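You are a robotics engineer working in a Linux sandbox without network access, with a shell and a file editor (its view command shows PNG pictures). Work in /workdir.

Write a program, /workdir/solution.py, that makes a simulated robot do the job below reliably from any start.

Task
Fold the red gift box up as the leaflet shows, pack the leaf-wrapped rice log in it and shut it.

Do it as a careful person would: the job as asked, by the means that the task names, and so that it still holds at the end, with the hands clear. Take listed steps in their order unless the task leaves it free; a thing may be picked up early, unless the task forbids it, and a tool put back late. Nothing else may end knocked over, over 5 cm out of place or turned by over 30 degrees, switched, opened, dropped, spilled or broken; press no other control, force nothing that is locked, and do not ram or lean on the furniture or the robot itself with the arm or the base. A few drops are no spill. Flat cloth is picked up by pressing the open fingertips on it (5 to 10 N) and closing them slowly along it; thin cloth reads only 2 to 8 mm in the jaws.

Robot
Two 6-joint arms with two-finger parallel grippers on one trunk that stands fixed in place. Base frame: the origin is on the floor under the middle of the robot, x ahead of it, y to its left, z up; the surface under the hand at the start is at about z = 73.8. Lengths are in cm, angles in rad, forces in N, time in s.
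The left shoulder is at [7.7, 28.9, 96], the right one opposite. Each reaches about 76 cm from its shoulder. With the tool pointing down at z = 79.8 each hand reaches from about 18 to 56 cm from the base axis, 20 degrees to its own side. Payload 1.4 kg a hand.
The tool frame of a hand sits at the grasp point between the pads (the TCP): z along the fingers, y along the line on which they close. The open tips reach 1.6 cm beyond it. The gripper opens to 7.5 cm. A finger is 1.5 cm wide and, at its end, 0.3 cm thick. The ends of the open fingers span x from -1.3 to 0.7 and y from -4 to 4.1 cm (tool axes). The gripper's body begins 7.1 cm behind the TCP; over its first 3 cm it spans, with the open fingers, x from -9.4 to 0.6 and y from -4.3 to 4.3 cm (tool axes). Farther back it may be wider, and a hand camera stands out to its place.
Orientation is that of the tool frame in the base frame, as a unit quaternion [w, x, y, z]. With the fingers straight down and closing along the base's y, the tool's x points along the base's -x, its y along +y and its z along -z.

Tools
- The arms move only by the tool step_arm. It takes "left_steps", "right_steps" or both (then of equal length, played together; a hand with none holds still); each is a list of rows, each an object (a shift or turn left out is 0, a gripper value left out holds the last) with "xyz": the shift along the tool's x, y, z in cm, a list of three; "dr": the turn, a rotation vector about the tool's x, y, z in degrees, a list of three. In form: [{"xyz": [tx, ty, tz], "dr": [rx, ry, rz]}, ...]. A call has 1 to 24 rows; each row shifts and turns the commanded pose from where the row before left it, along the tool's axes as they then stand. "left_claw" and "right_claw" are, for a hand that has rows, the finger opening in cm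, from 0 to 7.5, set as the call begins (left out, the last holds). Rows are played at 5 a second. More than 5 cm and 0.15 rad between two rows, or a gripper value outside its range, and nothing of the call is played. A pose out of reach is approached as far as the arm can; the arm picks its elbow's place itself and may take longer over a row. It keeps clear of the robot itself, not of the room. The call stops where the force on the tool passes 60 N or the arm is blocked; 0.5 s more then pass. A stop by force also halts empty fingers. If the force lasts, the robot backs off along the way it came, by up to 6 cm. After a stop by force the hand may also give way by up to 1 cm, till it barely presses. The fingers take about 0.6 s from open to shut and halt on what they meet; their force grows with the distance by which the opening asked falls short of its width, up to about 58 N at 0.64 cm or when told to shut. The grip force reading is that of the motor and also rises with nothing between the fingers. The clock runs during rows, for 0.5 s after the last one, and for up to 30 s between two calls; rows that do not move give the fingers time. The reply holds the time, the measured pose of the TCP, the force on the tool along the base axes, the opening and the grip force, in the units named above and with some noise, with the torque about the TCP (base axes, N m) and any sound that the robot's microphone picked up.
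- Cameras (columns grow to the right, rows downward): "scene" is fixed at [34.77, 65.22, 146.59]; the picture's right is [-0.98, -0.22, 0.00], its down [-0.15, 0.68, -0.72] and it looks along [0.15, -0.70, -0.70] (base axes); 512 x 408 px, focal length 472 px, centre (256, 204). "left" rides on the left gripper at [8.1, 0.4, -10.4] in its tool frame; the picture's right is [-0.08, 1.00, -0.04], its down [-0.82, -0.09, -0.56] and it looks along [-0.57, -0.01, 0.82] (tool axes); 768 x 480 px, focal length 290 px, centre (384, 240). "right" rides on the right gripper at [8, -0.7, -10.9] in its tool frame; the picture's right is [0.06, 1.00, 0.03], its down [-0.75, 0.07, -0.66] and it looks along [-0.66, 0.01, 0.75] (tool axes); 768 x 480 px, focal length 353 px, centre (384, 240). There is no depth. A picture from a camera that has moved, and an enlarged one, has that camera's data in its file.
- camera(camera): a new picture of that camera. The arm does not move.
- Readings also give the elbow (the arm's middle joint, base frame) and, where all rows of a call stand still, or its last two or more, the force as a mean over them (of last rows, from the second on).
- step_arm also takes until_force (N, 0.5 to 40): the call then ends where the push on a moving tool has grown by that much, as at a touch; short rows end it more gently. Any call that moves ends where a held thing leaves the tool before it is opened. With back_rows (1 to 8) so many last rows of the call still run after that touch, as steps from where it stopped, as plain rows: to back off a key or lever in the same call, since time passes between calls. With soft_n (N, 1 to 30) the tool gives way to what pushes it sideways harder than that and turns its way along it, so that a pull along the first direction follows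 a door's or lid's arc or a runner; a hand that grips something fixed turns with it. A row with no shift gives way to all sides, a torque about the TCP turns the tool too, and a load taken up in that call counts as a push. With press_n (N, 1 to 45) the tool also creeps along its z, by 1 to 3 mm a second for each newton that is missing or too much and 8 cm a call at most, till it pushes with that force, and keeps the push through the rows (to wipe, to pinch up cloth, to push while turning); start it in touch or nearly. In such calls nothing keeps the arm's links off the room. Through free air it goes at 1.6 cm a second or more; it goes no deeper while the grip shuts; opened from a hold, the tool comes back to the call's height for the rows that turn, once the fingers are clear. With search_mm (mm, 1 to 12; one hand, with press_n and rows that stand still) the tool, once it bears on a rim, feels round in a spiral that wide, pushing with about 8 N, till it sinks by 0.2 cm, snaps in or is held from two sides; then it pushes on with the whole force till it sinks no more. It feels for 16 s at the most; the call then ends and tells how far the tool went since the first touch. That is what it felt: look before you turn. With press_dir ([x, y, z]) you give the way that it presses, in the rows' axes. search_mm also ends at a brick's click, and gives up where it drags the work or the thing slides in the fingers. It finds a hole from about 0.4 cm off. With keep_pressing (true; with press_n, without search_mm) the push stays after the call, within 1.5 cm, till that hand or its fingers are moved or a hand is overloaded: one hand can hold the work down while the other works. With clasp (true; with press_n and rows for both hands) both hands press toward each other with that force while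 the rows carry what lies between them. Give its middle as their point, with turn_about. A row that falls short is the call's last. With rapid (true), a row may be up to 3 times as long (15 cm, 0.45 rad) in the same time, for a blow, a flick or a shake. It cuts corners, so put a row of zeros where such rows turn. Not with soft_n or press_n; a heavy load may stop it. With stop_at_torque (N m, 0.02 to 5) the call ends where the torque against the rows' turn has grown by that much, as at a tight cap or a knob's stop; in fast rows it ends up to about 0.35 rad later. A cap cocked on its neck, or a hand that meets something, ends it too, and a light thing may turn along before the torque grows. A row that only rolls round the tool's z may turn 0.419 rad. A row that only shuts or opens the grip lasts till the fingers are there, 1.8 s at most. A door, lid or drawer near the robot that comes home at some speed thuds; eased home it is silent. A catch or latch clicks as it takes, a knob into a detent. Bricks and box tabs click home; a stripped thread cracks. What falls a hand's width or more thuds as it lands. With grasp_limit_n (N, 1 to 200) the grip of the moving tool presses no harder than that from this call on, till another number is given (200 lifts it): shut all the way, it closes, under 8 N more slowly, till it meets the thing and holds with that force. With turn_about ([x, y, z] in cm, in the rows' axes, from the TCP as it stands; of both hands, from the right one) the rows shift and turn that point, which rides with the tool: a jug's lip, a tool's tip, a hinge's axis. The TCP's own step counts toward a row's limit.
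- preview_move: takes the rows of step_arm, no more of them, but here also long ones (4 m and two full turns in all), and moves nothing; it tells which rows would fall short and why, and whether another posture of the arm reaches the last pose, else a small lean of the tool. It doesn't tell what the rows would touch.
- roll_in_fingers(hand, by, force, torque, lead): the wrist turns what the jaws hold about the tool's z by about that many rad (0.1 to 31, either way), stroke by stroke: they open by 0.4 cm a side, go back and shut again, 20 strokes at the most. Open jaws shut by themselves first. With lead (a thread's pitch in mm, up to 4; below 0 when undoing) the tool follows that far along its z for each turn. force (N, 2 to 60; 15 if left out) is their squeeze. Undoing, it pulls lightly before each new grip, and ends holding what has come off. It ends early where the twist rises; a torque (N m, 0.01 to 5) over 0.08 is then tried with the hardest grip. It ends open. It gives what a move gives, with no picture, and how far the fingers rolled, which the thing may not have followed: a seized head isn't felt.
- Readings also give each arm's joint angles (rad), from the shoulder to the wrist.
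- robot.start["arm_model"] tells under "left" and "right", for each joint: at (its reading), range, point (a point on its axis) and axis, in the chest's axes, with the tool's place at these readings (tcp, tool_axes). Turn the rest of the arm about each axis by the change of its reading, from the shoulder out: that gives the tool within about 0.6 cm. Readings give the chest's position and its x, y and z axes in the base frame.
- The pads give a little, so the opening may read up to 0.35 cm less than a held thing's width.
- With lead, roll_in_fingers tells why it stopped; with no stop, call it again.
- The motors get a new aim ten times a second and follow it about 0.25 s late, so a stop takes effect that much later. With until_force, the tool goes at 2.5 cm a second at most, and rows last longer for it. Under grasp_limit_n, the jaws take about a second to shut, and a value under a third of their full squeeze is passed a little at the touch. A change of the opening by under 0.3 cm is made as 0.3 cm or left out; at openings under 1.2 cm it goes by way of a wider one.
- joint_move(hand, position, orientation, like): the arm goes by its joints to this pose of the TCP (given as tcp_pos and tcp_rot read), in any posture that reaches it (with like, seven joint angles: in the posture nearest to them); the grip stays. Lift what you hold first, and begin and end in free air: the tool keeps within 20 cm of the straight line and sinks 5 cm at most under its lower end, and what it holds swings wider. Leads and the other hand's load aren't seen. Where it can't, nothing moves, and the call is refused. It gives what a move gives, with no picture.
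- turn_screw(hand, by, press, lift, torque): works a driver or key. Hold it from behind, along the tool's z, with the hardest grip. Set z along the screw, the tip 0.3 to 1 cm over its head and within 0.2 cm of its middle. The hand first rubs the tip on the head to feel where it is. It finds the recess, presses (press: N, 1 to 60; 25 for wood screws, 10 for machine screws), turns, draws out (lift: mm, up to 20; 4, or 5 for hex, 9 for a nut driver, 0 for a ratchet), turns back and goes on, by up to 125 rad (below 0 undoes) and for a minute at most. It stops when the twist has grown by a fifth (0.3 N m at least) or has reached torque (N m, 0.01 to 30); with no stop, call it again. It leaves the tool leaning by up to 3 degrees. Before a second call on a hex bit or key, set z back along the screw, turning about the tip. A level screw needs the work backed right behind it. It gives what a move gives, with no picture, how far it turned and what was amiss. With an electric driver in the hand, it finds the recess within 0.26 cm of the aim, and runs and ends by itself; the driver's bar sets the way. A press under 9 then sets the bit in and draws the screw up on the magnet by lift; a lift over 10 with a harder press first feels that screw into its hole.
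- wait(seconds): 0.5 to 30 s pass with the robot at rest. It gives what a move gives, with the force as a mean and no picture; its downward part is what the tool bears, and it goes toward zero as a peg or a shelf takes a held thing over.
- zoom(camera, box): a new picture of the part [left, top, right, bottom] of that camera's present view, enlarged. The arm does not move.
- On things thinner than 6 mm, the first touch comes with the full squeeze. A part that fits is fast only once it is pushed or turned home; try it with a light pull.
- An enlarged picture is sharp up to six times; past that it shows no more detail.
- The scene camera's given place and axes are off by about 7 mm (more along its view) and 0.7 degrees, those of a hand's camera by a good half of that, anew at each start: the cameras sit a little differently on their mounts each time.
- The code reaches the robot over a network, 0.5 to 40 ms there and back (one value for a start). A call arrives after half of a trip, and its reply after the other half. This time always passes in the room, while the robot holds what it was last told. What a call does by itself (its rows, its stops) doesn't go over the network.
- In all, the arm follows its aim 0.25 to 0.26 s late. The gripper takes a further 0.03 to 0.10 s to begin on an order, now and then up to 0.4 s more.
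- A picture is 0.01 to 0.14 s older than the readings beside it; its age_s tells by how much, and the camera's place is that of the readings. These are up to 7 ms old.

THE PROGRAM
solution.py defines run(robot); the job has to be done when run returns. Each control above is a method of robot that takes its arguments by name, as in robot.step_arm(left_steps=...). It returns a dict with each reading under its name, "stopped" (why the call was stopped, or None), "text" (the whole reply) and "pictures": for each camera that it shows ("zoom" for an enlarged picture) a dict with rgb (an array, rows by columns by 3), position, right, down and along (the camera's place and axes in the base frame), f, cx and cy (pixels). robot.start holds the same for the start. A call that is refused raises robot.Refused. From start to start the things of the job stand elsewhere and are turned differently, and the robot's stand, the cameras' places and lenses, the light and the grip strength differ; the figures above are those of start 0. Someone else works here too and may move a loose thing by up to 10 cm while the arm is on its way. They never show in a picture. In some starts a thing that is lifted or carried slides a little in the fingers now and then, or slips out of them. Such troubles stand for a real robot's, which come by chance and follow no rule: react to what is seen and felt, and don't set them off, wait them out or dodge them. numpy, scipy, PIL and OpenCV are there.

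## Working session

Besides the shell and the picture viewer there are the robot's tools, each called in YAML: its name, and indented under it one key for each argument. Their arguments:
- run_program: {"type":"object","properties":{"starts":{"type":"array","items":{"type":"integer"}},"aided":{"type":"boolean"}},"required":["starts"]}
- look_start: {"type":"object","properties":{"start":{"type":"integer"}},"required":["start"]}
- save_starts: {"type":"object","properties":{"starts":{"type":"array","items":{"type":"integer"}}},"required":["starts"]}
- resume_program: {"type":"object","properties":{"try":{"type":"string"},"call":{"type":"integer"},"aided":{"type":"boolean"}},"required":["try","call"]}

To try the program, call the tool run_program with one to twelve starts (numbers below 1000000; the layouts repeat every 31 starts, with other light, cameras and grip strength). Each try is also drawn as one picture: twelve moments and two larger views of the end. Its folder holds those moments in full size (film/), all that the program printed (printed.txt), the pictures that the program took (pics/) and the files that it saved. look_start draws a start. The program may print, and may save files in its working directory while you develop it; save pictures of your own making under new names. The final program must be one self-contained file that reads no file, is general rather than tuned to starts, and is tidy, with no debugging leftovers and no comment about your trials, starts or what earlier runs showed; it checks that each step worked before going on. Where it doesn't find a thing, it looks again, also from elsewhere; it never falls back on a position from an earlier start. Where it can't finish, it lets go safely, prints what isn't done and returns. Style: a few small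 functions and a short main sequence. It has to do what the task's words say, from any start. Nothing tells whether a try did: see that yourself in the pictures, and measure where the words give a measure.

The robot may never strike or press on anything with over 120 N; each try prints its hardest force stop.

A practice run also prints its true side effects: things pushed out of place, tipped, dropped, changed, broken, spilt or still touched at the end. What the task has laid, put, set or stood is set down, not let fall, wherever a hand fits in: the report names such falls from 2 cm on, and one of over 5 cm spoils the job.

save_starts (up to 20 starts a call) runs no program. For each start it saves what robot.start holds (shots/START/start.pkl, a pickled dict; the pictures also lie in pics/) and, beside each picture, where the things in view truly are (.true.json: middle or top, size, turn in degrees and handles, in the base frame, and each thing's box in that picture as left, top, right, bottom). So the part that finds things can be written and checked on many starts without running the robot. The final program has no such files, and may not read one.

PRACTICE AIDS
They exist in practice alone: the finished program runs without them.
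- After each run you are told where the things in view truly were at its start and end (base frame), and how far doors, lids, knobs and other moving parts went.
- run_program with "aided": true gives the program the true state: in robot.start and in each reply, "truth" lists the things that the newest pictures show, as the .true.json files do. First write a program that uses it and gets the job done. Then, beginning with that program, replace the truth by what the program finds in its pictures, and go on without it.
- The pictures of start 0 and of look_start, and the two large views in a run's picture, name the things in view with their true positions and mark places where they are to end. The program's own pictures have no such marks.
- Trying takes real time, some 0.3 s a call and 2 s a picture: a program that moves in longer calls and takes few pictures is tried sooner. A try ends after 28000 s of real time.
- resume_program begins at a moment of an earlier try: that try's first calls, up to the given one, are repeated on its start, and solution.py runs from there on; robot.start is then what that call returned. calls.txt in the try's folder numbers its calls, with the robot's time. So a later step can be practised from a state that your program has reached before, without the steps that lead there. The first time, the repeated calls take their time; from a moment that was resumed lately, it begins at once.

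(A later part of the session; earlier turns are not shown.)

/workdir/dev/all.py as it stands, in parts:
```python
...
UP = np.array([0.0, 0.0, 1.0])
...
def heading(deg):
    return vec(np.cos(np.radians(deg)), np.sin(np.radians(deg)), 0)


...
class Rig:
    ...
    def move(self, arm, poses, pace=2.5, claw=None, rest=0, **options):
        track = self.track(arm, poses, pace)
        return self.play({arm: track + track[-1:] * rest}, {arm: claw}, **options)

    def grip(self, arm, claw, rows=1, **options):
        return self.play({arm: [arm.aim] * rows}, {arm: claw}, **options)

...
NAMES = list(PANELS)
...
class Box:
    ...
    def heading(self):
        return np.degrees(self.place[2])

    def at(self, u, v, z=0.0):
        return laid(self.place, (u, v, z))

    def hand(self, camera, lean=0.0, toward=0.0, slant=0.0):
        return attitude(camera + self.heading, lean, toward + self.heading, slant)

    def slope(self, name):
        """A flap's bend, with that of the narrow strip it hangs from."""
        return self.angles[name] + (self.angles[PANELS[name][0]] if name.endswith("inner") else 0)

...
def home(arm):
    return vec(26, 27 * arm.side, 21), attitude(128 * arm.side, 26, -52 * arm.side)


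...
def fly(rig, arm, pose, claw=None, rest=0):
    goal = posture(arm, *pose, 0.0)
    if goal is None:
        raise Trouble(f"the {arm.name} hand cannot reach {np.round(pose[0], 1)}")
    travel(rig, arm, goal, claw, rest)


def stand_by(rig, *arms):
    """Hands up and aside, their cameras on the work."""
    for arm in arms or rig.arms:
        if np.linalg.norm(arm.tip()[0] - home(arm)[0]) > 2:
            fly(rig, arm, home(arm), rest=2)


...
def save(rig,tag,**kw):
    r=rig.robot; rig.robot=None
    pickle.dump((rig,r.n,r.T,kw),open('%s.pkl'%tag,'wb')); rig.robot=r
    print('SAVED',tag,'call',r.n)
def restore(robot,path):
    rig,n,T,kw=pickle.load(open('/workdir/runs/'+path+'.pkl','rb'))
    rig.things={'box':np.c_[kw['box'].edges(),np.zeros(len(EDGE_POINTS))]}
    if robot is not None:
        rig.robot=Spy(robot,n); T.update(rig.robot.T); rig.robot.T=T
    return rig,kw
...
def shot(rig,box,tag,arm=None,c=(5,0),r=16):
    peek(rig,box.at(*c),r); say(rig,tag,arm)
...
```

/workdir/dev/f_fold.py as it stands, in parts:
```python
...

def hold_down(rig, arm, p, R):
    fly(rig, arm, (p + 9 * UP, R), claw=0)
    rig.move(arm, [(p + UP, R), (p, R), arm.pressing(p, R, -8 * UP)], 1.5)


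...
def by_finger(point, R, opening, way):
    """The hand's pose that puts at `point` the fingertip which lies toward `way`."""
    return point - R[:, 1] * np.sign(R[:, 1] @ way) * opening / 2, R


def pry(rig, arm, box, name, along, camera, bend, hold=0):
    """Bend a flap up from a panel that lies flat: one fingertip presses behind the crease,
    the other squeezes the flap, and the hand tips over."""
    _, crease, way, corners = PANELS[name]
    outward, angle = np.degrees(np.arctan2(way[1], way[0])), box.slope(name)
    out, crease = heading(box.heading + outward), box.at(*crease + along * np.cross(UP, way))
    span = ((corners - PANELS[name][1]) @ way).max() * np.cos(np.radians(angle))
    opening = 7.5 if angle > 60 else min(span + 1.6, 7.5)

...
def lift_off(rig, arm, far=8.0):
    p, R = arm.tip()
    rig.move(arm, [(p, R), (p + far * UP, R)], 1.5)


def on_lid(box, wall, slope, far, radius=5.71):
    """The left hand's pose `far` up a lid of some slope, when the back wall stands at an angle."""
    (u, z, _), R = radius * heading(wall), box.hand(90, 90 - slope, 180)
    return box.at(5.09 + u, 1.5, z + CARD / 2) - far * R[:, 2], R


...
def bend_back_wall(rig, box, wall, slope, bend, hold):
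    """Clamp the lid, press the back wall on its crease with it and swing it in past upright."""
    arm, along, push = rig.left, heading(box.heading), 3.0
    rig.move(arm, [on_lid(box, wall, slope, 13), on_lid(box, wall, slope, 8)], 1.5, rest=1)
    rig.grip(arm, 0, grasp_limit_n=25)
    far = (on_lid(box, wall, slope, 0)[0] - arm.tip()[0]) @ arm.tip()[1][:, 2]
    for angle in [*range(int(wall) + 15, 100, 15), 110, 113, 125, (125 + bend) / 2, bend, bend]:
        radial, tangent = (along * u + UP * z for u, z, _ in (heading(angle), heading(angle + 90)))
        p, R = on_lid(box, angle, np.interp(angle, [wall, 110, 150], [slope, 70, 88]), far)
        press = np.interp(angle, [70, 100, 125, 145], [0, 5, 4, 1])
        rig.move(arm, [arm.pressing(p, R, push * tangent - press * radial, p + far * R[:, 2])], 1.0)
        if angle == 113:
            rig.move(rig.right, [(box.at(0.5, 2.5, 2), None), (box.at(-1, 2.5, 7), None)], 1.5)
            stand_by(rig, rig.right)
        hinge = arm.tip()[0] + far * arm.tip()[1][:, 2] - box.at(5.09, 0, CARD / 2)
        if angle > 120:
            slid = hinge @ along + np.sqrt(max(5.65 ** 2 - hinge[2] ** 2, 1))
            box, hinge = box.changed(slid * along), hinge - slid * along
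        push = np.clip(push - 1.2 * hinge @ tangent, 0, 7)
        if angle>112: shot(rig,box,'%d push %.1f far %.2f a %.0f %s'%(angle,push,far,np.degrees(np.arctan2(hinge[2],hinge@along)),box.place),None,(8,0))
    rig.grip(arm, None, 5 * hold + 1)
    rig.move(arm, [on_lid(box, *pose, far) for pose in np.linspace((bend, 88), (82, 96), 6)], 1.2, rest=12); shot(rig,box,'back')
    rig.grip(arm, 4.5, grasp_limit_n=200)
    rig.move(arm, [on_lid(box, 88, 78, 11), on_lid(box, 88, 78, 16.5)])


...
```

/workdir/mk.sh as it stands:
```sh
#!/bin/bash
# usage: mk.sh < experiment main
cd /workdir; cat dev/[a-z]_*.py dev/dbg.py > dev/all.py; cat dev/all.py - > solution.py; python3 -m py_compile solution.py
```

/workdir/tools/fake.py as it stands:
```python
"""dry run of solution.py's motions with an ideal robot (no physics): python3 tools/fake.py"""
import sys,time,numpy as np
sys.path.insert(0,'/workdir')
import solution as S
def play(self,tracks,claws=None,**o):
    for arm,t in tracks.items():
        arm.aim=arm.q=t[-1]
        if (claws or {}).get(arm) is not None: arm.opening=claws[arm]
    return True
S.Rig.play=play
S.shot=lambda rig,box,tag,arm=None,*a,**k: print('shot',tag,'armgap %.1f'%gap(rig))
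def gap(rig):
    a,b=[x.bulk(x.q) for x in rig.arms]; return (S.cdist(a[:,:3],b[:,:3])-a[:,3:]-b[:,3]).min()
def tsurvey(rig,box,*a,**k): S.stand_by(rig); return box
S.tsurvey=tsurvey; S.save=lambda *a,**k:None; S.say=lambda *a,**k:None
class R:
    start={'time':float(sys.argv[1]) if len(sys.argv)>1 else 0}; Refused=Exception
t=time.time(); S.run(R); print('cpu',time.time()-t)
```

resume_program:
  try: "037_start0"
  call: 253
  aided: true

```text
start 0: the program ran to its end; ended at 457 s after 38 calls; force stops 0; side effects: none; picture: runs/038_start0/film.png
truly, at the start (base frame, cm): red gift box middle [42.1, 5.6, 73.9], turned -86.0 degrees; leaf-wrapped rice log middle [56.2, -11.8, 76.0], turned -72.0 degrees; red gift box inside top [42.5, 5.6, 74.0], turned -86.0 degrees; red gift box left front ear middle [33.7, 16.1, 73.9], turned to -0.0 degrees (shut 90.0, open 0.0); red gift box front wall middle [34.2, 5.1, 73.9], turned to -0.0 degrees (shut 90.0, open 0.0); red gift box right inner wall middle [43.2, -12.4, 73.9], turned to -0.0 degrees (shut 90.0, open 0.0); red gift box right wall top middle [43.1, -9.4, 73.9], turned to -0.0 degrees (shut 90.0, open 0.0); red gift box left outer wall middle [41.4, 17.5, 73.9], turned to -0.0 degrees (shut 90.0, open 0.0); red gift box right front ear middle [35.1, -5.9, 73.9], turned to -0.0 degrees (shut 90.0, open 0.0); red gift box left wall top middle [41.2, 20.6, 73.9], turned to -0.0 degrees (shut 90.0, open 0.0); red gift box right outer wall middle [42.9, -6.3, 73.9], turned to -0.0 degrees (shut 90.0, open 0.0); red gift box left inner wall middle [41.0, 23.6, 73.9], turned to -0.0 degrees (shut 90.0, open 0.0); red gift box left back ear middle [49.2, 17.1, 73.9], turned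 to -0.0 degrees (shut 90.0, open 0.0); red gift box back wall middle [50.1, 6.1, 73.9], turned to -0.0 degrees (shut 90.0, open 0.0); red gift box right back ear middle [50.6, -5.0, 73.9], turned to -0.0 degrees (shut 90.0, open 0.0); filter chamber middle [44.2, -40.7, 76.5], turned -90.0 degrees
truly, at the end (base frame, cm): red gift box middle [41.9, 3.3, 73.9], turned -90.0 degrees; leaf-wrapped rice log middle [61.8, -18.7, 76.0], turned -51.0 degrees; red gift box inside top [42.3, 3.3, 74.0], turned -90.0 degrees; red gift box left front ear middle [36.5, 14.4, 76.5], turned to -1.2 degrees (shut 90.0, open 0.0); red gift box left inner wall middle [41.8, 21.3, 74.3], turned to 10.2 degrees (shut 90.0, open 0.0); red gift box left wall top middle [41.8, 18.4, 73.9], turned to -0.6 degrees (shut 90.0, open 0.0); red gift box right front ear middle [36.6, -7.7, 76.5], turned to -1.2 degrees (shut 90.0, open 0.0); red gift box right inner wall middle [41.9, -14.7, 73.9], turned to 0.2 degrees (shut 90.0, open 0.0); red gift box left outer wall middle [41.8, 15.3, 73.9], turned to 0.0 degrees (shut 90.0, open 0.0); filter chamber middle [44.2, -40.7, 76.5], turned -90.0 degrees; red gift box right wall top middle [41.9, -11.7, 73.9], turned to 0.3 degrees (shut 90.0, open 0.0); glass with sweet milk middle [31.6, -50.5, 78.0], turned -86.0 degrees; red gift box left lid wing middle [51.1, 13.7, 83.5], turned to 0.1 degrees (shut 90.0, open 0.0); red gift box left back ear middle [47.5, 14.4, 76.5], turned to -1.1 degrees (shut 90.0, open 0.0); red gift box right outer wall middle [41.9, -8.6, 73.9], turned to 0.2 degrees (shut 90.0, open 0.0); red gift box front wall middle [36.6, 3.3, 76.7], turned to 86.5 degrees (shut 90.0, open 0.0)
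truly, parts that move: red gift box left front ear turns from 90 (shut) to 0 (open) degrees: -0 at the start, -1.2 to -0 on the way, -1.2 at the end; red gift box front wall turns from 90 (shut) to 0 (open) degrees: -0 at the start, -0 to 89.7 on the way, 86.5 at the end; red gift box right inner wall turns from 90 (shut) to 0 (open) degrees: -0 at the start, -0 to 0.2 on the way, 0.2 at the end; red gift box right wall top turns from 90 (shut) to 0 (open) degrees: -0 at the start, -0 to 0.3 on the way, 0.3 at the end; red gift box left outer wall turns from 90 (shut) to 0 (open) degrees: -0 at the start, -0 to 0.2 on the way, 0 at the end; red gift box right front ear turns from 90 (shut) to 0 (open) degrees: -0 at the start, -1.2 to -0 on the way, -1.2 at the end; red gift box left wall top turns from 90 (shut) to 0 (open) degrees: -0 at the start, -0.6 to -0 on the way, -0.6 at the end; red gift box right outer wall turns from 90 (shut) to 0 (open) degrees: -0 at the start, -0.6 to 0.4 on the way, 0.2 at the end
#264 113 push 1.8 far 8.08 a 113 [44.18 10.08  1.67] box [43.9, 10.9, 73.9] 95 t0 F=86 B=115 lid=-45 tuck=4 iL=10?
#266 125 push 1.8 far 8.08 a 124 [44.14 10.42  1.67] box [43.9, 11.0, 73.9] 96 t0 F=86 B=126 lid=-50 tuck=4 iL=10?
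#268 137 push 2.2 far 8.08 a 134 [44.16 10.28  1.67] box [43.9, 11.1, 73.9] 96 t0 F=86 B=136 lid=-55 tuck=4 iL=10?
#270 150 push 3.3 far 8.08 a 141 [44.19  9.95  1.67] box [43.9, 11.1, 73.9] 96 t0 F=86 B=143 lid=-54 tuck=3 eBL=-4 eBR=-4 iL=10?
#272 150 push 4.3 far 8.08 a 142 [44.2   9.84  1.67] box [43.9, 11.1, 73.9] 96 t0 F=86 B=144 lid=-55 tuck=3 eBL=-7 eBR=-7 iL=10?
#275 back box [43.7, 13.3, 73.9] 96 t0 F=86 B=115 lid=-20 tuck=4 iL=10?
#281 [44.04 10.72] 96.0 box [43.8, 11.5, 73.9] 96 t0 F=86 B=80 lid=-25 tuck=13 iL=10
SAVED b call 281
#291 [41.92  2.41] 0.6 box [41.9, 3.3, 73.9] 0 t0 F=86 B=78? lid=-26? tuck=13? iL=10
SAVED a call 291
```

```bash
cd /workdir
python3 - <<'E'
s=open('/workdir/dev/f_fold.py').read()
s=s.replace("""[on_lid(box, *pose, far) for pose in np.linspace((bend, 88), (82, 96), 6)], 1.2, rest=12); shot(rig,box,'back')""","""[on_lid(box, *pose, far + 0.6) for pose in np.linspace((bend, 88), (90, 85), 6)], 1.2)""")
s=s.replace("def pry(rig, arm, box, name, along, camera, bend, hold=0):","def pry(rig, arm, box, name, along, camera, bend, hold=0, most=58):").replace("15, 58)","15, most)")
s=s.replace("""def hold_down(rig, arm, p, R):
    fly(rig, arm, (p + 9 * UP, R), claw=0)""","""def hold_down(rig, arm, p, R, opening=0):
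    fly(rig, arm, (p + 9 * UP, R), opening)""")
s+='''

def fold_ear(rig, arm, box, wall, bend):
    """Sweep an ear in with the shut fingertips, low down, while the other hand holds the box."""
    side, end = arm.side, -1 if wall == "front" else 1
    crease = end * (5.09 + 1.5 / np.tan(np.radians(box.angles[wall])))

    def pose(angle, radius=3.6, z=1.5):
        out, inward, _ = radius * heading(angle)
        lean = np.interp(angle, [0, 90, 150], [22, 0, -12])
        return box.at(crease - end * inward, side * (8.85 + out), z), box.hand(90 * side, lean, 90 + 90 * end, 32)

    first = box.angles[f"{arm.name} {wall} ear"] - 25
    fly(rig, arm, pose(first, z=9), 0)
    rig.move(arm, [pose(angle) for angle in np.linspace(first, bend, 9)], 1.0, rest=15); shot(rig,box,'ear',arm,(0,8*side),10)
    rig.move(arm, [pose(angle) for angle in (115, 90, 65, 45)] + [pose(45, z=9)], 1.5)


def roll_side(rig, arm, box):
    """Scoop a side up with open jaws, tip its inner wall over the ears and squeeze it home."""
    side, holder = arm.side, rig.arms[arm is rig.left]
    out = heading(box.heading + 90 * side)
    edge = 15.27 + 5.53 * np.cos(np.radians(box.slope(arm.name + " inner")))

    def pose(v, z, lean, opening):
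        return by_finger(box.at(-0.7, side * v, z), box.hand(180, lean, -90 * side, 14), opening, out)

    hold_down(rig, holder, box.at(-1.2, -4.6 * side), box.hand(180, 14, 90 * side, 18))
    fly(rig, arm, pose(edge + 1.2, 5, 52, 4), 4)
    for w in [(edge + 1.2, 0), (edge - 1.3, -0.2), (edge - 2.2, 2.5), (edge - 4, 4.5), (13, 4.5), (9.2, 4.2)]:
        rig.move(arm, [pose(*w, 52, 4)], 1.0); shot(rig,box,str(w),arm,(0,8*side),10)
    rig.move(arm, [pose(9.2, 4.2, lean, 4) for lean in (40, 28, 16)], 1.0); shot(rig,box,'tipped',arm,(0,8*side),10)
    lift_off(rig, holder)
    stand_by(rig, holder); shot(rig,box,'alone',arm,(0,8*side),10)
    rig.move(arm, [pose(9.3, 3.8, 0, 3.2), pose(9.3, 1.2, 0, 3.2)], 1.0, claw=3.2); shot(rig,box,'down',arm,(0,8*side),10)
    rig.move(arm, [pose(9.3, 1.2, 0, 0.8)], 0.4, claw=0, grasp_limit_n=30, rest=3); shot(rig,box,'shut %.2f'%arm.opening,arm,(0,8*side),10)
    rig.grip(arm, 3, grasp_limit_n=200)
    lift_off(rig, arm)
'''
open('/workdir/dev/f_fold.py','w').write(s)
E
cat > /tmp/main.py <<'E'
@guarded
def run(robot):
    rig,kw=restore(robot,'038_start0/a'); box=kw['box']; L,Rt=rig.arms
    for arm,holder in ((L,Rt),(Rt,L)):
        hold_down(rig, holder, box.at(0,-4.5*arm.side), box.hand(-90*arm.side, slant=30), 3)
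        for wall in ('front','back'): fold_ear(rig,arm,box,wall,145)
        stand_by(rig,arm); lift_off(rig,holder)
        box=tsurvey(rig,box,[n for n in NAMES if 'ear' in n],'e')
    save(rig,'e',box=box,centre=kw['centre'])
    roll_side(rig,L,box)
    box=tsurvey(rig,box,['left outer','left top','left inner'],'s')
    save(rig,'s',box=box,centre=kw['centre'])
E
./mk.sh < /tmp/main.py; python3 tools/fake.py
```

```text
shot ear armgap 4.0
shot ear armgap 4.2
shot ear armgap 3.7
shot ear armgap 4.0
shot (np.float64(21.922558084999892), 0) armgap 22.7
shot (np.float64(19.422558084999892), -0.2) armgap 20.3
shot (np.float64(18.522558084999893), 2.5) armgap 19.0
shot (np.float64(16.722558084999893), 4.5) armgap 17.0
shot (13, 4.5) armgap 13.3
shot (9.2, 4.2) armgap 9.5
shot tipped armgap 7.3
shot alone armgap 34.7
shot down armgap 30.6
shot shut 0.00 armgap 31.6
cpu 0.24876093864440918
```

```bash
cd /workdir && ls dev tools && wc -l dev/*.py && cat /tmp/main.py
```

```text
dev:
a_core.py
all.py
b_flat.py
c_box.py
cal_fit.pkl
d_things.py
dbg.py
e_moves.py
f_fold.py
main_to_B.txt

tools:
data.py
fake.py
mont.py
pic.py
show.sh
   265 dev/a_core.py
  1131 dev/all.py
   211 dev/b_flat.py
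   164 dev/c_box.py
    70 dev/d_things.py
    79 dev/dbg.py
   186 dev/e_moves.py
   156 dev/f_fold.py
  2262 total
@guarded
def run(robot):
    rig,kw=restore(robot,'038_start0/a'); box=kw['box']; L,Rt=rig.arms
    for arm,holder in ((L,Rt),(Rt,L)):
        hold_down(rig, holder, box.at(0,-4.5*arm.side), box.hand(-90*arm.side, slant=30), 3)
        for wall in ('front','back'): fold_ear(rig,arm,box,wall,145)
        stand_by(rig,arm); lift_off(rig,holder)
        box=tsurvey(rig,box,[n for n in NAMES if 'ear' in n],'e')
    save(rig,'e',box=box,centre=kw['centre'])
    roll_side(rig,L,box)
    box=tsurvey(rig,box,['left outer','left top','left inner'],'s')
    save(rig,'s',box=box,centre=kw['centre'])
```

```bash
cd /workdir && cat dev/a_core.py dev/c_box.py
```

```text
import itertools

import cv2
import numpy as np
from scipy.ndimage import map_coordinates
from scipy.optimize import least_squares, minimize
from scipy.spatial.distance import cdist
from scipy.spatial.transform import Rotation

TABLE_GUESS = 73.8
UP = np.array([0.0, 0.0, 1.0])
TIP = np.array([0.0, 0.0, 1.6])
JOINTS = [0, 1, 3, 4, 5, 6]
SAG = np.radians([0, 0.08, 0.06, 0.6, 0.7, 0.3])
STIFFNESS = np.array([80, 80, 80, 10, 10, 10])


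class Trouble(Exception):
    """A step did not work."""


# ---------------------------------------------------------------- geometry

def vec(*parts):
    return np.array(parts, float)


def unit(v):
    v = np.asarray(v, float)
    return v / (np.linalg.norm(v, axis=-1, keepdims=True) + 1e-12)


def rot(v):
    return cv2.Rodrigues(np.asarray(v, float))[0]


def rotvec(R):
    return Rotation.from_matrix(R).as_rotvec()


def heading(deg):
    return vec(np.cos(np.radians(deg)), np.sin(np.radians(deg)), 0)


def attitude(camera, lean=0.0, toward=0.0, slant=0.0):
    """Tool axes: fingers down with the camera side at heading `camera`, the wrist swung to that side
    by `slant`, and then all swung by `lean` so that the fingers point toward heading `toward` (degrees)."""
    x = heading(camera)
    return (rot(np.cross(-UP, heading(toward)) * np.radians(lean)) @ rot(np.cross(UP, x) * np.radians(slant))
            @ np.c_[x, np.cross(-UP, x), -UP])


class View:
    """A picture with the place and axes of its camera."""

    def __init__(self, picture):
        self.rgb = picture["rgb"]
        self.smooth = cv2.GaussianBlur(self.rgb.astype(np.float32), (0, 0), 0.7)
        self.f = picture["f"]
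        self.centre = vec(picture["cx"], picture["cy"]) - 0.5
        self.p = np.array(picture["position"], float)
        self.R = Rotation.from_matrix(np.c_[picture["right"], picture["down"], picture["along"]]).as_matrix()

    def project(self, points, pose=None):
        p, R = pose or (self.p, self.R)
        d = (points - p) @ R
        return self.centre + self.f * d[..., :2] / np.maximum(d[..., 2:], 0.5)

    def ray(self, pixel):
        d = (np.asarray(pixel, float) - self.centre) / self.f
        return np.concatenate([d, np.ones(d.shape[:-1] + (1,))], -1) @ self.R.T

    def colours(self, pixels):
        at = [pixels[..., 1], pixels[..., 0]]
        return np.stack([map_coordinates(self.smooth[..., c], at, order=1, cval=np.nan) for c in range(3)], -1)


# -------------------------------------------------------------------- arms

class Arm:
    """One arm. `chain` is what the motors read; `tip` is where the fingertips
    truly are, in a frame that has the table top at z = 0."""

    def __init__(self, start, name):
        model, chest = start["arm_model"][name], np.array(start["chest position"])
        self.name, self.side = name, 1 if name == "left" else -1
        self.zero = np.array(model["at"])[JOINTS]
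        self.limits = np.array(model["range"])[JOINTS]
        self.points = np.array(model["point"])[JOINTS] + chest
        self.axes = unit(np.array(model["axis"])[JOINTS])
        self.tool = np.array(model["tcp"]) + chest, Rotation.from_matrix(np.array(model["tool_axes"]).T).as_matrix()
        eye = View(start["pictures"][name])
        self.mount = self.tool[1].T @ (eye.p - self.tool[0]), self.tool[1].T @ eye.R
        self.errors = np.zeros(15)
        self.sightings = []
        self.q = self.aim = self.zero

    def chain(self, q):
        R, t, points, axes = np.eye(3), np.zeros(3), [], []
        for axis, point, turn in zip(self.axes, self.points, q - self.zero):
            points.append(R @ point + t)
            axes.append(R @ axis)
            R = R @ rot(axis * turn)
            t = points[-1] - R @ point
        return R @ self.tool[0] + t, R @ self.tool[1], np.array(points), np.array(axes)

    def inverse(self, p, R, q):
        weight = vec(1, 1, 1, 20, 20, 20)
        for _ in range(60):
            at, axes_now, points, axes = self.chain(q)
            miss = np.r_[p - at, cv2.Rodrigues(R @ axes_now.T)[0].ravel()] * weight
            if np.linalg.norm(miss) < 0.003:
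                break
            J = np.c_[np.cross(axes, at - points), axes].T * weight[:, None]
            step = np.linalg.solve(J.T @ J + np.eye(6), J.T @ miss)
            q = np.clip(q + step / max(1, abs(step).max() / 0.4), *self.limits.T)
        return q, np.linalg.norm(miss)

    def sag(self, q):
        p, R, points, axes = self.chain(q)
        places = np.array([points[0], points[1:3].mean(0), points[2:4].mean(0), 0.2 * points[3] + 0.8 * points[4],
                           points[5] - 3.5 * R[:, 2], p + R @ [-4, 0, -9]])
        weights = vec(0, 14.4, 9.6, 4.6, 3.9, 6.9)
        levers = np.array([weights[j:] @ (places[j:] - points[j]) for j in range(6)]) / 100
        return SAG * (axes * np.cross(levers, -UP)).sum(1)

    def tip(self, q=None, errors=None, sag=None):
        q = self.q if q is None else q
        errors = self.errors if errors is None else errors
        p, R = self.chain(q + errors[:6] + (self.sag(q) if sag is None else sag))[:2]
        return p + errors[6:9] - TABLE_GUESS * UP + R @ TIP, R

    def eye_in_tool(self, errors):
        return self.mount[0] + errors[9:12] - TIP, rot(errors[12:]) @ self.mount[1]

    def eye(self, q, errors=None, sag=None):
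        errors = self.errors if errors is None else errors
        (p, R), (at, axes) = self.tip(q, errors, sag), self.eye_in_tool(errors)
        return p + R @ at, R @ axes

    def reach(self, p, R, seed=None, margin=0.02):
        """Motor angles that put the fingertips at a pose, or None."""
        seed = self.zero if seed is None else seed
        limits, self.limits = self.limits, self.limits + self.errors[:6, None]
        q, miss = self.inverse(p - R @ TIP + TABLE_GUESS * UP - self.errors[6:9], R, seed + self.errors[:6])
        self.limits = limits
        q = q - self.errors[:6]
        q = q - self.sag(q)
        inside = min((q - limits[:, 0]).min(), (limits[:, 1] - q).min())
        return q if miss < 0.05 and inside > margin and q[2] > 0.45 else None

    def swing(self, start, end):
        """Motor angles along the straight way of the joints."""
        count = 1
        while True:
            track = np.linspace(start, end, count + 1)
            poses = [self.chain(step)[:2] for step in track]
            size = max(max(np.linalg.norm(a[0] - b[0]) / 4.0, np.linalg.norm(rotvec(a[1].T @ b[1])) / 0.14)
                       for a, b in zip(poses, poses[1:]))
            if size <= 1:
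                return list(track[1:])
            count = int(count * size) + 1

    def bulk(self, q):
        """Balls (centre and radius) that enclose the hand and the forearm."""
        p, R, points, _ = self.chain(q + self.errors[:6])
        half = self.opening / 2
        hand = np.array([(x, side * (half + y), z, r) for side in (1, -1) for x, y, z, r in (
            (0, 0, 0.8, 0.9), (-1, 0, -1.4, 1.7), (-2.3, 0.3, -4.2, 2.6))]
            + [(-4.4, 0, -9, 5.6), (-4.4, 0, -15, 5), (8.5, 0, -11, 3.3), (3, 0, -13, 2.5)])
        balls = np.r_[np.c_[p + hand[:, :3] @ R.T, hand[:, 3]], np.c_[np.r_[np.linspace(*points[2:4], 5), points[4:5]], [5] * 6]]
        return balls + np.r_[self.errors[6:9] - TABLE_GUESS * UP, 0]

    def pressing(self, p, R, force, point=None):
        """The pose to aim at so that the soft arm, held back at (p, R), pushes with a force at a point."""
        q = self.reach(p, R, self.aim, 0.0)
        if q is None:
            return p, R
        tcp, axes_now, points, axes = self.chain(q)
        levers = tcp + axes_now @ TIP + (0 if point is None else point - p) - points
        return self.tip(q + (axes * np.cross(levers / 100, force)).sum(1) / STIFFNESS)


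class Rig:
    """Both arms and the cameras."""

    def __init__(self, robot):
        self.robot = robot
        self.arms = self.left, self.right = [Arm(robot.start, name) for name in ("left", "right")]
        self.scene = View(robot.start["pictures"]["scene"])
        self.scene.p = self.scene.p - TABLE_GUESS * UP
        self.things = {}
        self.note(robot.start)

    def note(self, reply):
        self.reply = reply
        for arm in self.arms:
            w, x, y, z = reply[arm.name + "_tcp_rot"]
            arm.q = arm.inverse(np.array(reply[arm.name + "_tcp_pos"]), Rotation.from_quat([x, y, z, w]).as_matrix(),
                                np.array(reply[arm.name + "_joint angles"])[JOINTS])[0]
            arm.force = np.array(reply[arm.name + "_contact_force"])
            arm.opening = reply[arm.name + "_grip_width"]

    def play(self, tracks, claws=None, **options):
        """Run each arm through its list of motor angles, one row each."""
        count = max(len(track) for track in tracks.values())
        for first in range(0, count, 24):
            call = dict(options)
            for arm, track in tracks.items():
                rows = call[arm.name + "_steps"] = []
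                for i in range(first, min(first + 24, count)):
                    p, R = arm.chain(arm.aim)[:2]
                    arm.aim = track[min(i, len(track) - 1)]
                    to, axes = arm.chain(arm.aim)[:2]
                    rows.append({"xyz": (R.T @ (to - p)).tolist(), "dr": np.degrees(rotvec(R.T @ axes)).tolist()})
                if (claws or {}).get(arm) is not None:
                    call[arm.name + "_claw"] = float(claws[arm])
            self.note(self.robot.step_arm(**call))
            if self.reply["stopped"] or "out of reach" in self.reply["text"]:
                for arm in tracks:
                    arm.aim = arm.q
                return False
        return True

    def track(self, arm, poses, pace=2.5):
        """Motor angles along straight lines through fingertip poses."""
        q, track = arm.aim, []
        p, R = arm.tip(q)
        for to, axes in poses:
            axes = R if axes is None else axes
            turn = rotvec(axes @ R.T)
            count = int(max(np.linalg.norm(to - p) / pace, np.linalg.norm(turn) / 0.13)) + 1
            for share in np.arange(1, count + 1) / count:
                q = arm.reach(p + (to - p) * share, rot(turn * share) @ R, q, margin=0.0)
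                if q is None:
                    raise Trouble(f"the {arm.name} hand cannot reach {np.round(to, 1)}")
                track.append(q)
            p, R = to, axes
        return track

    def move(self, arm, poses, pace=2.5, claw=None, rest=0, **options):
        track = self.track(arm, poses, pace)
        return self.play({arm: track + track[-1:] * rest}, {arm: claw}, **options)

    def grip(self, arm, claw, rows=1, **options):
        return self.play({arm: [arm.aim] * rows}, {arm: claw}, **options)

    def look(self, arm):
        view = View(self.robot.camera(camera=arm.name)["pictures"][arm.name])
        R = view.R @ arm.mount[1].T
        view.q = arm.inverse(view.p - R @ arm.mount[0], R, arm.q)[0]
        view.p, view.R = arm.eye(view.q)
        return view

    def overview(self, points=None):
        """The scene camera's picture, enlarged round the given points."""
        if points is None:
            view = View(self.robot.camera(camera="scene")["pictures"]["scene"])
        else:
            pixels, size = self.scene.project(points), self.scene.rgb.shape[1::-1]
            box = np.r_[np.clip(pixels.min(0) - 8, 0, np.subtract(size, 40)), np.clip(pixels.max(0) + 8, 40, size)]
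            view = View(self.robot.zoom(camera="scene", box=[int(b) for b in box])["pictures"]["zoom"])
        view.p, view.R = self.scene.p, self.scene.R
        return view


# ------------------------------------------------------- the box as it folds

def mirrored(half):
    return half + [(u, -v) for u, v in half[::-1]]


def lay_out_panels():
    """Each panel's parent, a point of its crease, the way it extends from there, and its corners."""
    panels = {
        "base": (None, (0, 0), (1, 0), mirrored([(-5.09, 9.075), (5.09, 9.075)])),
        "front": ("base", (-5.09, 0), (-1, 0), mirrored(OUTLINE[1:4] + [(-5.09, 8.85)])),
        "back": ("base", (5.09, 0), (1, 0), mirrored([(5.09, 8.85), (10.8, 8.85)])),
        "lid": ("back", (10.8, 0), (1, 0), mirrored([(10.8, 8.27), (20.76, 8.27)])),
        "tuck": ("lid", (20.76, 0), (1, 0), mirrored(OUTLINE[29:35]))}
    ear = [(5.33, 8.85), (5.33, 13.3), (5.7, 13.52), (9.05, 13.52), (10.5, 11.05), (10.66, 8.85)]
    for side, sign in (("left", 1), ("right", -1)):
        for name, parent, crease, corners in (
                ("front ear", "front", 8.85, [(-u, v) for u, v in ear[::-1]]),
                ("back ear", "back", 8.85, ear),
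                ("outer", "base", 9.075, [(-5.2, 9.075), (-5.2, 14.78), (5.2, 14.78), (5.2, 9.075)]),
                ("top", side + " outer", 14.78, [(-4.9, 14.78), (-4.9, 15.27), (4.9, 15.27), (4.9, 14.78)]),
                ("inner", side + " top", 15.27, [(-4.88, 15.27), (-4.6, 20.8), (4.6, 20.8), (4.88, 15.27)]),
                ("wing", "lid", 8.27, [(11.03, 8.27), (11.14, 9.05)] + OUTLINE[21:28])):
            panels[f"{side} {name}"] = parent, (0, sign * crease), (0, sign), [(u, sign * v) for u, v in corners[::sign]]
    return {name: (parent, vec(*point, 0), vec(*way, 0), np.c_[corners, np.zeros(len(corners))])
            for name, (parent, point, way, corners) in panels.items()}


PANELS = lay_out_panels()
NAMES = list(PANELS)


def lay_out_edges():
    """Points along all cuts and creases: place, outward direction, panel, and the crease it lies on (or -1)."""
    rows = []
    for index, (name, (_, _, _, corners)) in enumerate(PANELS.items()):
        for a, b in zip(corners, np.roll(corners, -1, 0)):
            creases = [i for i, (other, (parent, point, way, _)) in enumerate(PANELS.items())
                       if parent and name in (other, parent) and abs((a - point) @ way) + abs((b - point) @ way) < 0.02]
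            count = int(np.linalg.norm(b - a) / 0.6)
            if index not in creases:
                rows += [(a + (b - a) * (i + 0.5) / count, np.cross(UP, unit(b - a)), index, max(creases, default=-1))
                         for i in range(count)]
    return [np.array(column) for column in zip(*rows)]


EDGE_POINTS, EDGE_OUTWARD, EDGE_PANEL, EDGE_CREASE = lay_out_edges()


class Box:
    """Where the box stands (x, y, heading of its lid side in rad) and how far each crease is bent (degrees)."""

    def __init__(self, place, angles=None):
        self.place, self.angles = np.array(place, float), dict(angles or dict.fromkeys(PANELS, 0.0))

    @property
    def heading(self):
        return np.degrees(self.place[2])

    def at(self, u, v, z=0.0):
        return laid(self.place, (u, v, z))

    def hand(self, camera, lean=0.0, toward=0.0, slant=0.0):
        return attitude(camera + self.heading, lean, toward + self.heading, slant)

    def slope(self, name):
        """A flap's bend, with that of the narrow strip it hangs from."""
        return self.angles[name] + (self.angles[PANELS[name][0]] if name.endswith("inner") else 0)

    def changed(self, shift=0.0, bends=()):
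        box = Box(self.place + shift, self.angles)
        for name, bend in bends:
            box.angles[name] += bend
        return box

    def frames(self):
        """Axes and origin that carry each panel from the flat blank to where it is now."""
        axes, origins = [rot(UP * self.place[2])], [self.at(0, 0, CARD / 2)]
        for name in NAMES[1:]:
            parent, point, way, _ = PANELS[name]
            R, origin = axes[NAMES.index(parent)], origins[NAMES.index(parent)]
            axes.append(R @ rot(vec(way[1], -way[0], 0) * np.radians(self.angles[name])))
            origins.append(origin + (R - axes[-1]) @ point)
        return np.array(axes), np.array(origins)

    def edges(self):
        axes, origins = self.frames()
        return np.einsum("nij,nj->ni", axes[EDGE_PANEL], EDGE_POINTS) + origins[EDGE_PANEL]

    def hidden(self, points, eye):
        """Which of the points lie behind a panel."""
        hidden = np.zeros(len(points), bool)
        for (_, _, _, corners), R, origin in zip(PANELS.values(), *self.frames()):
            a, b = (points - origin) @ R, (eye - origin) @ R
            hit = (a + (b - a) * (a[:, 2:] / (a[:, 2:] - b[2] + 1e-9)))[:, None] - corners
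            sides = np.roll(corners, -1, 0) - corners
            within = (sides[:, 0] * hit[..., 1] < sides[:, 1] * hit[..., 0])[:, np.linalg.norm(sides, axis=1) > 1.6]
            hidden |= (a[:, 2] * np.sign(b[2]) < -0.05) & within.all(1) & (np.linalg.norm(hit, axis=2).min(1) < 11)
        return hidden

    def outline(self, view):
        """The edges that a camera sees: their indices, pixels, and outward normals in the picture."""
        axes, points = self.frames()[0][EDGE_PANEL], self.edges()
        outward, face = np.einsum("nij,nj->ni", axes, EDGE_OUTWARD), axes[:, :, 2]
        pixels = view.project(points)
        along, out, thick = (view.project(points + step) - pixels
                             for step in (0.6 * np.cross(face, outward), 0.1 * outward, 0.4 * CARD * face))
        normals = unit(along)[:, ::-1] * [-1, 1]
        normals *= np.sign((normals * out).sum(1))[:, None]
        pixels += normals * (abs((normals * thick).sum(1)) * (EDGE_CREASE < 0))[:, None]
        bent = np.array([abs(self.angles[name]) > 25 for name in NAMES] + [True])[EDGE_CREASE]
        inside = ((pixels > 4) & (pixels < np.array(view.rgb.shape[1::-1]) - 4)).all(1)
        seen = np.flatnonzero(bent & inside & (np.linalg.norm(along, axis=1) > 1.5) & ~self.hidden(points, view.p))
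        return seen, pixels[seen], normals[seen]


def contrast(view, pixels, normals, span):
    """How strongly red card ends at each offset across the given edges."""
    steps = np.arange(-span - 2.5, span + 2.6, 0.5)
    colours = view.colours(pixels[:, None] + normals[:, None] * steps[:, None])
    tone = np.log(colours + 25)
    change = np.linalg.norm(tone[:, 3:-7] - tone[:, 7:-3], axis=2) + 1.5 * (redness(colours[:, 3:-7]) - redness(colours[:, 7:-3]))
    return steps[5:-5], np.nan_to_num(change) * (redness(colours[:, :-10]) > 0.24) * (redness(colours[:, 10:]) > 0.04)


def match(box, views, span=1.5):
    """How well the pictures bear out each edge point, summed over the pictures; 0 is no evidence."""
    total = np.zeros(len(EDGE_POINTS))
    for view in views:
        seen, pixels, normals = box.outline(view)
        total[seen] += np.minimum(contrast(view, pixels, normals, span)[1].max(1) / 0.15, 1) - 0.4
    return total


def fit_box(box, views, names, ranges):
    """The box moved, and the named creases bent, onto the edges in the pictures."""
    spread = np.r_[2, 2, 0.1, [10] * len(names), ([0.04] * 3 + [0.002] * 3) * len(views)]
    x, poses = np.zeros(len(spread)), [(view.p, view.R) for view in views]

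    def state(x):
        slips = x[3 + len(names):].reshape(-1, 6)
        return box.changed(x[:3], zip(names, x[3:])), [(p + s[:3], rot(s[3:]) @ R) for (p, R), s in zip(poses, slips)]

    for span in ranges:
        found, now = [], state(x)[0]
        for view in views:
            seen, pixels, normals = now.outline(view)
            steps, change = contrast(view, pixels, normals, span)
            keep = change.max(1) > 0.07
            offsets = steps[(np.sqrt(np.maximum(change, 0)) * (1 - 0.3 * abs(steps) / span)).argmax(1)]
            found.append((seen[keep], (view.project(now.edges()[seen]) + normals * offsets[:, None])[keep], normals[keep]))

        def misses(x):
            moved, eyes = state(x)
            points = moved.edges()
            gaps = np.concatenate([((view.project(points[seen], eye) - pixels) * normals).sum(1)
                                   for view, eye, (seen, pixels, normals) in zip(views, eyes, found)])
            return np.r_[np.sign(gaps) * np.sqrt(np.log1p((gaps / max(0.8, span / 5)) ** 2)), x / spread]

        x = least_squares(misses, x, x_scale=spread, max_nfev=8).x
        for view, eye in zip(views, state(x)[1]):
            view.p, view.R = eye
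    return state(x)[0]
```

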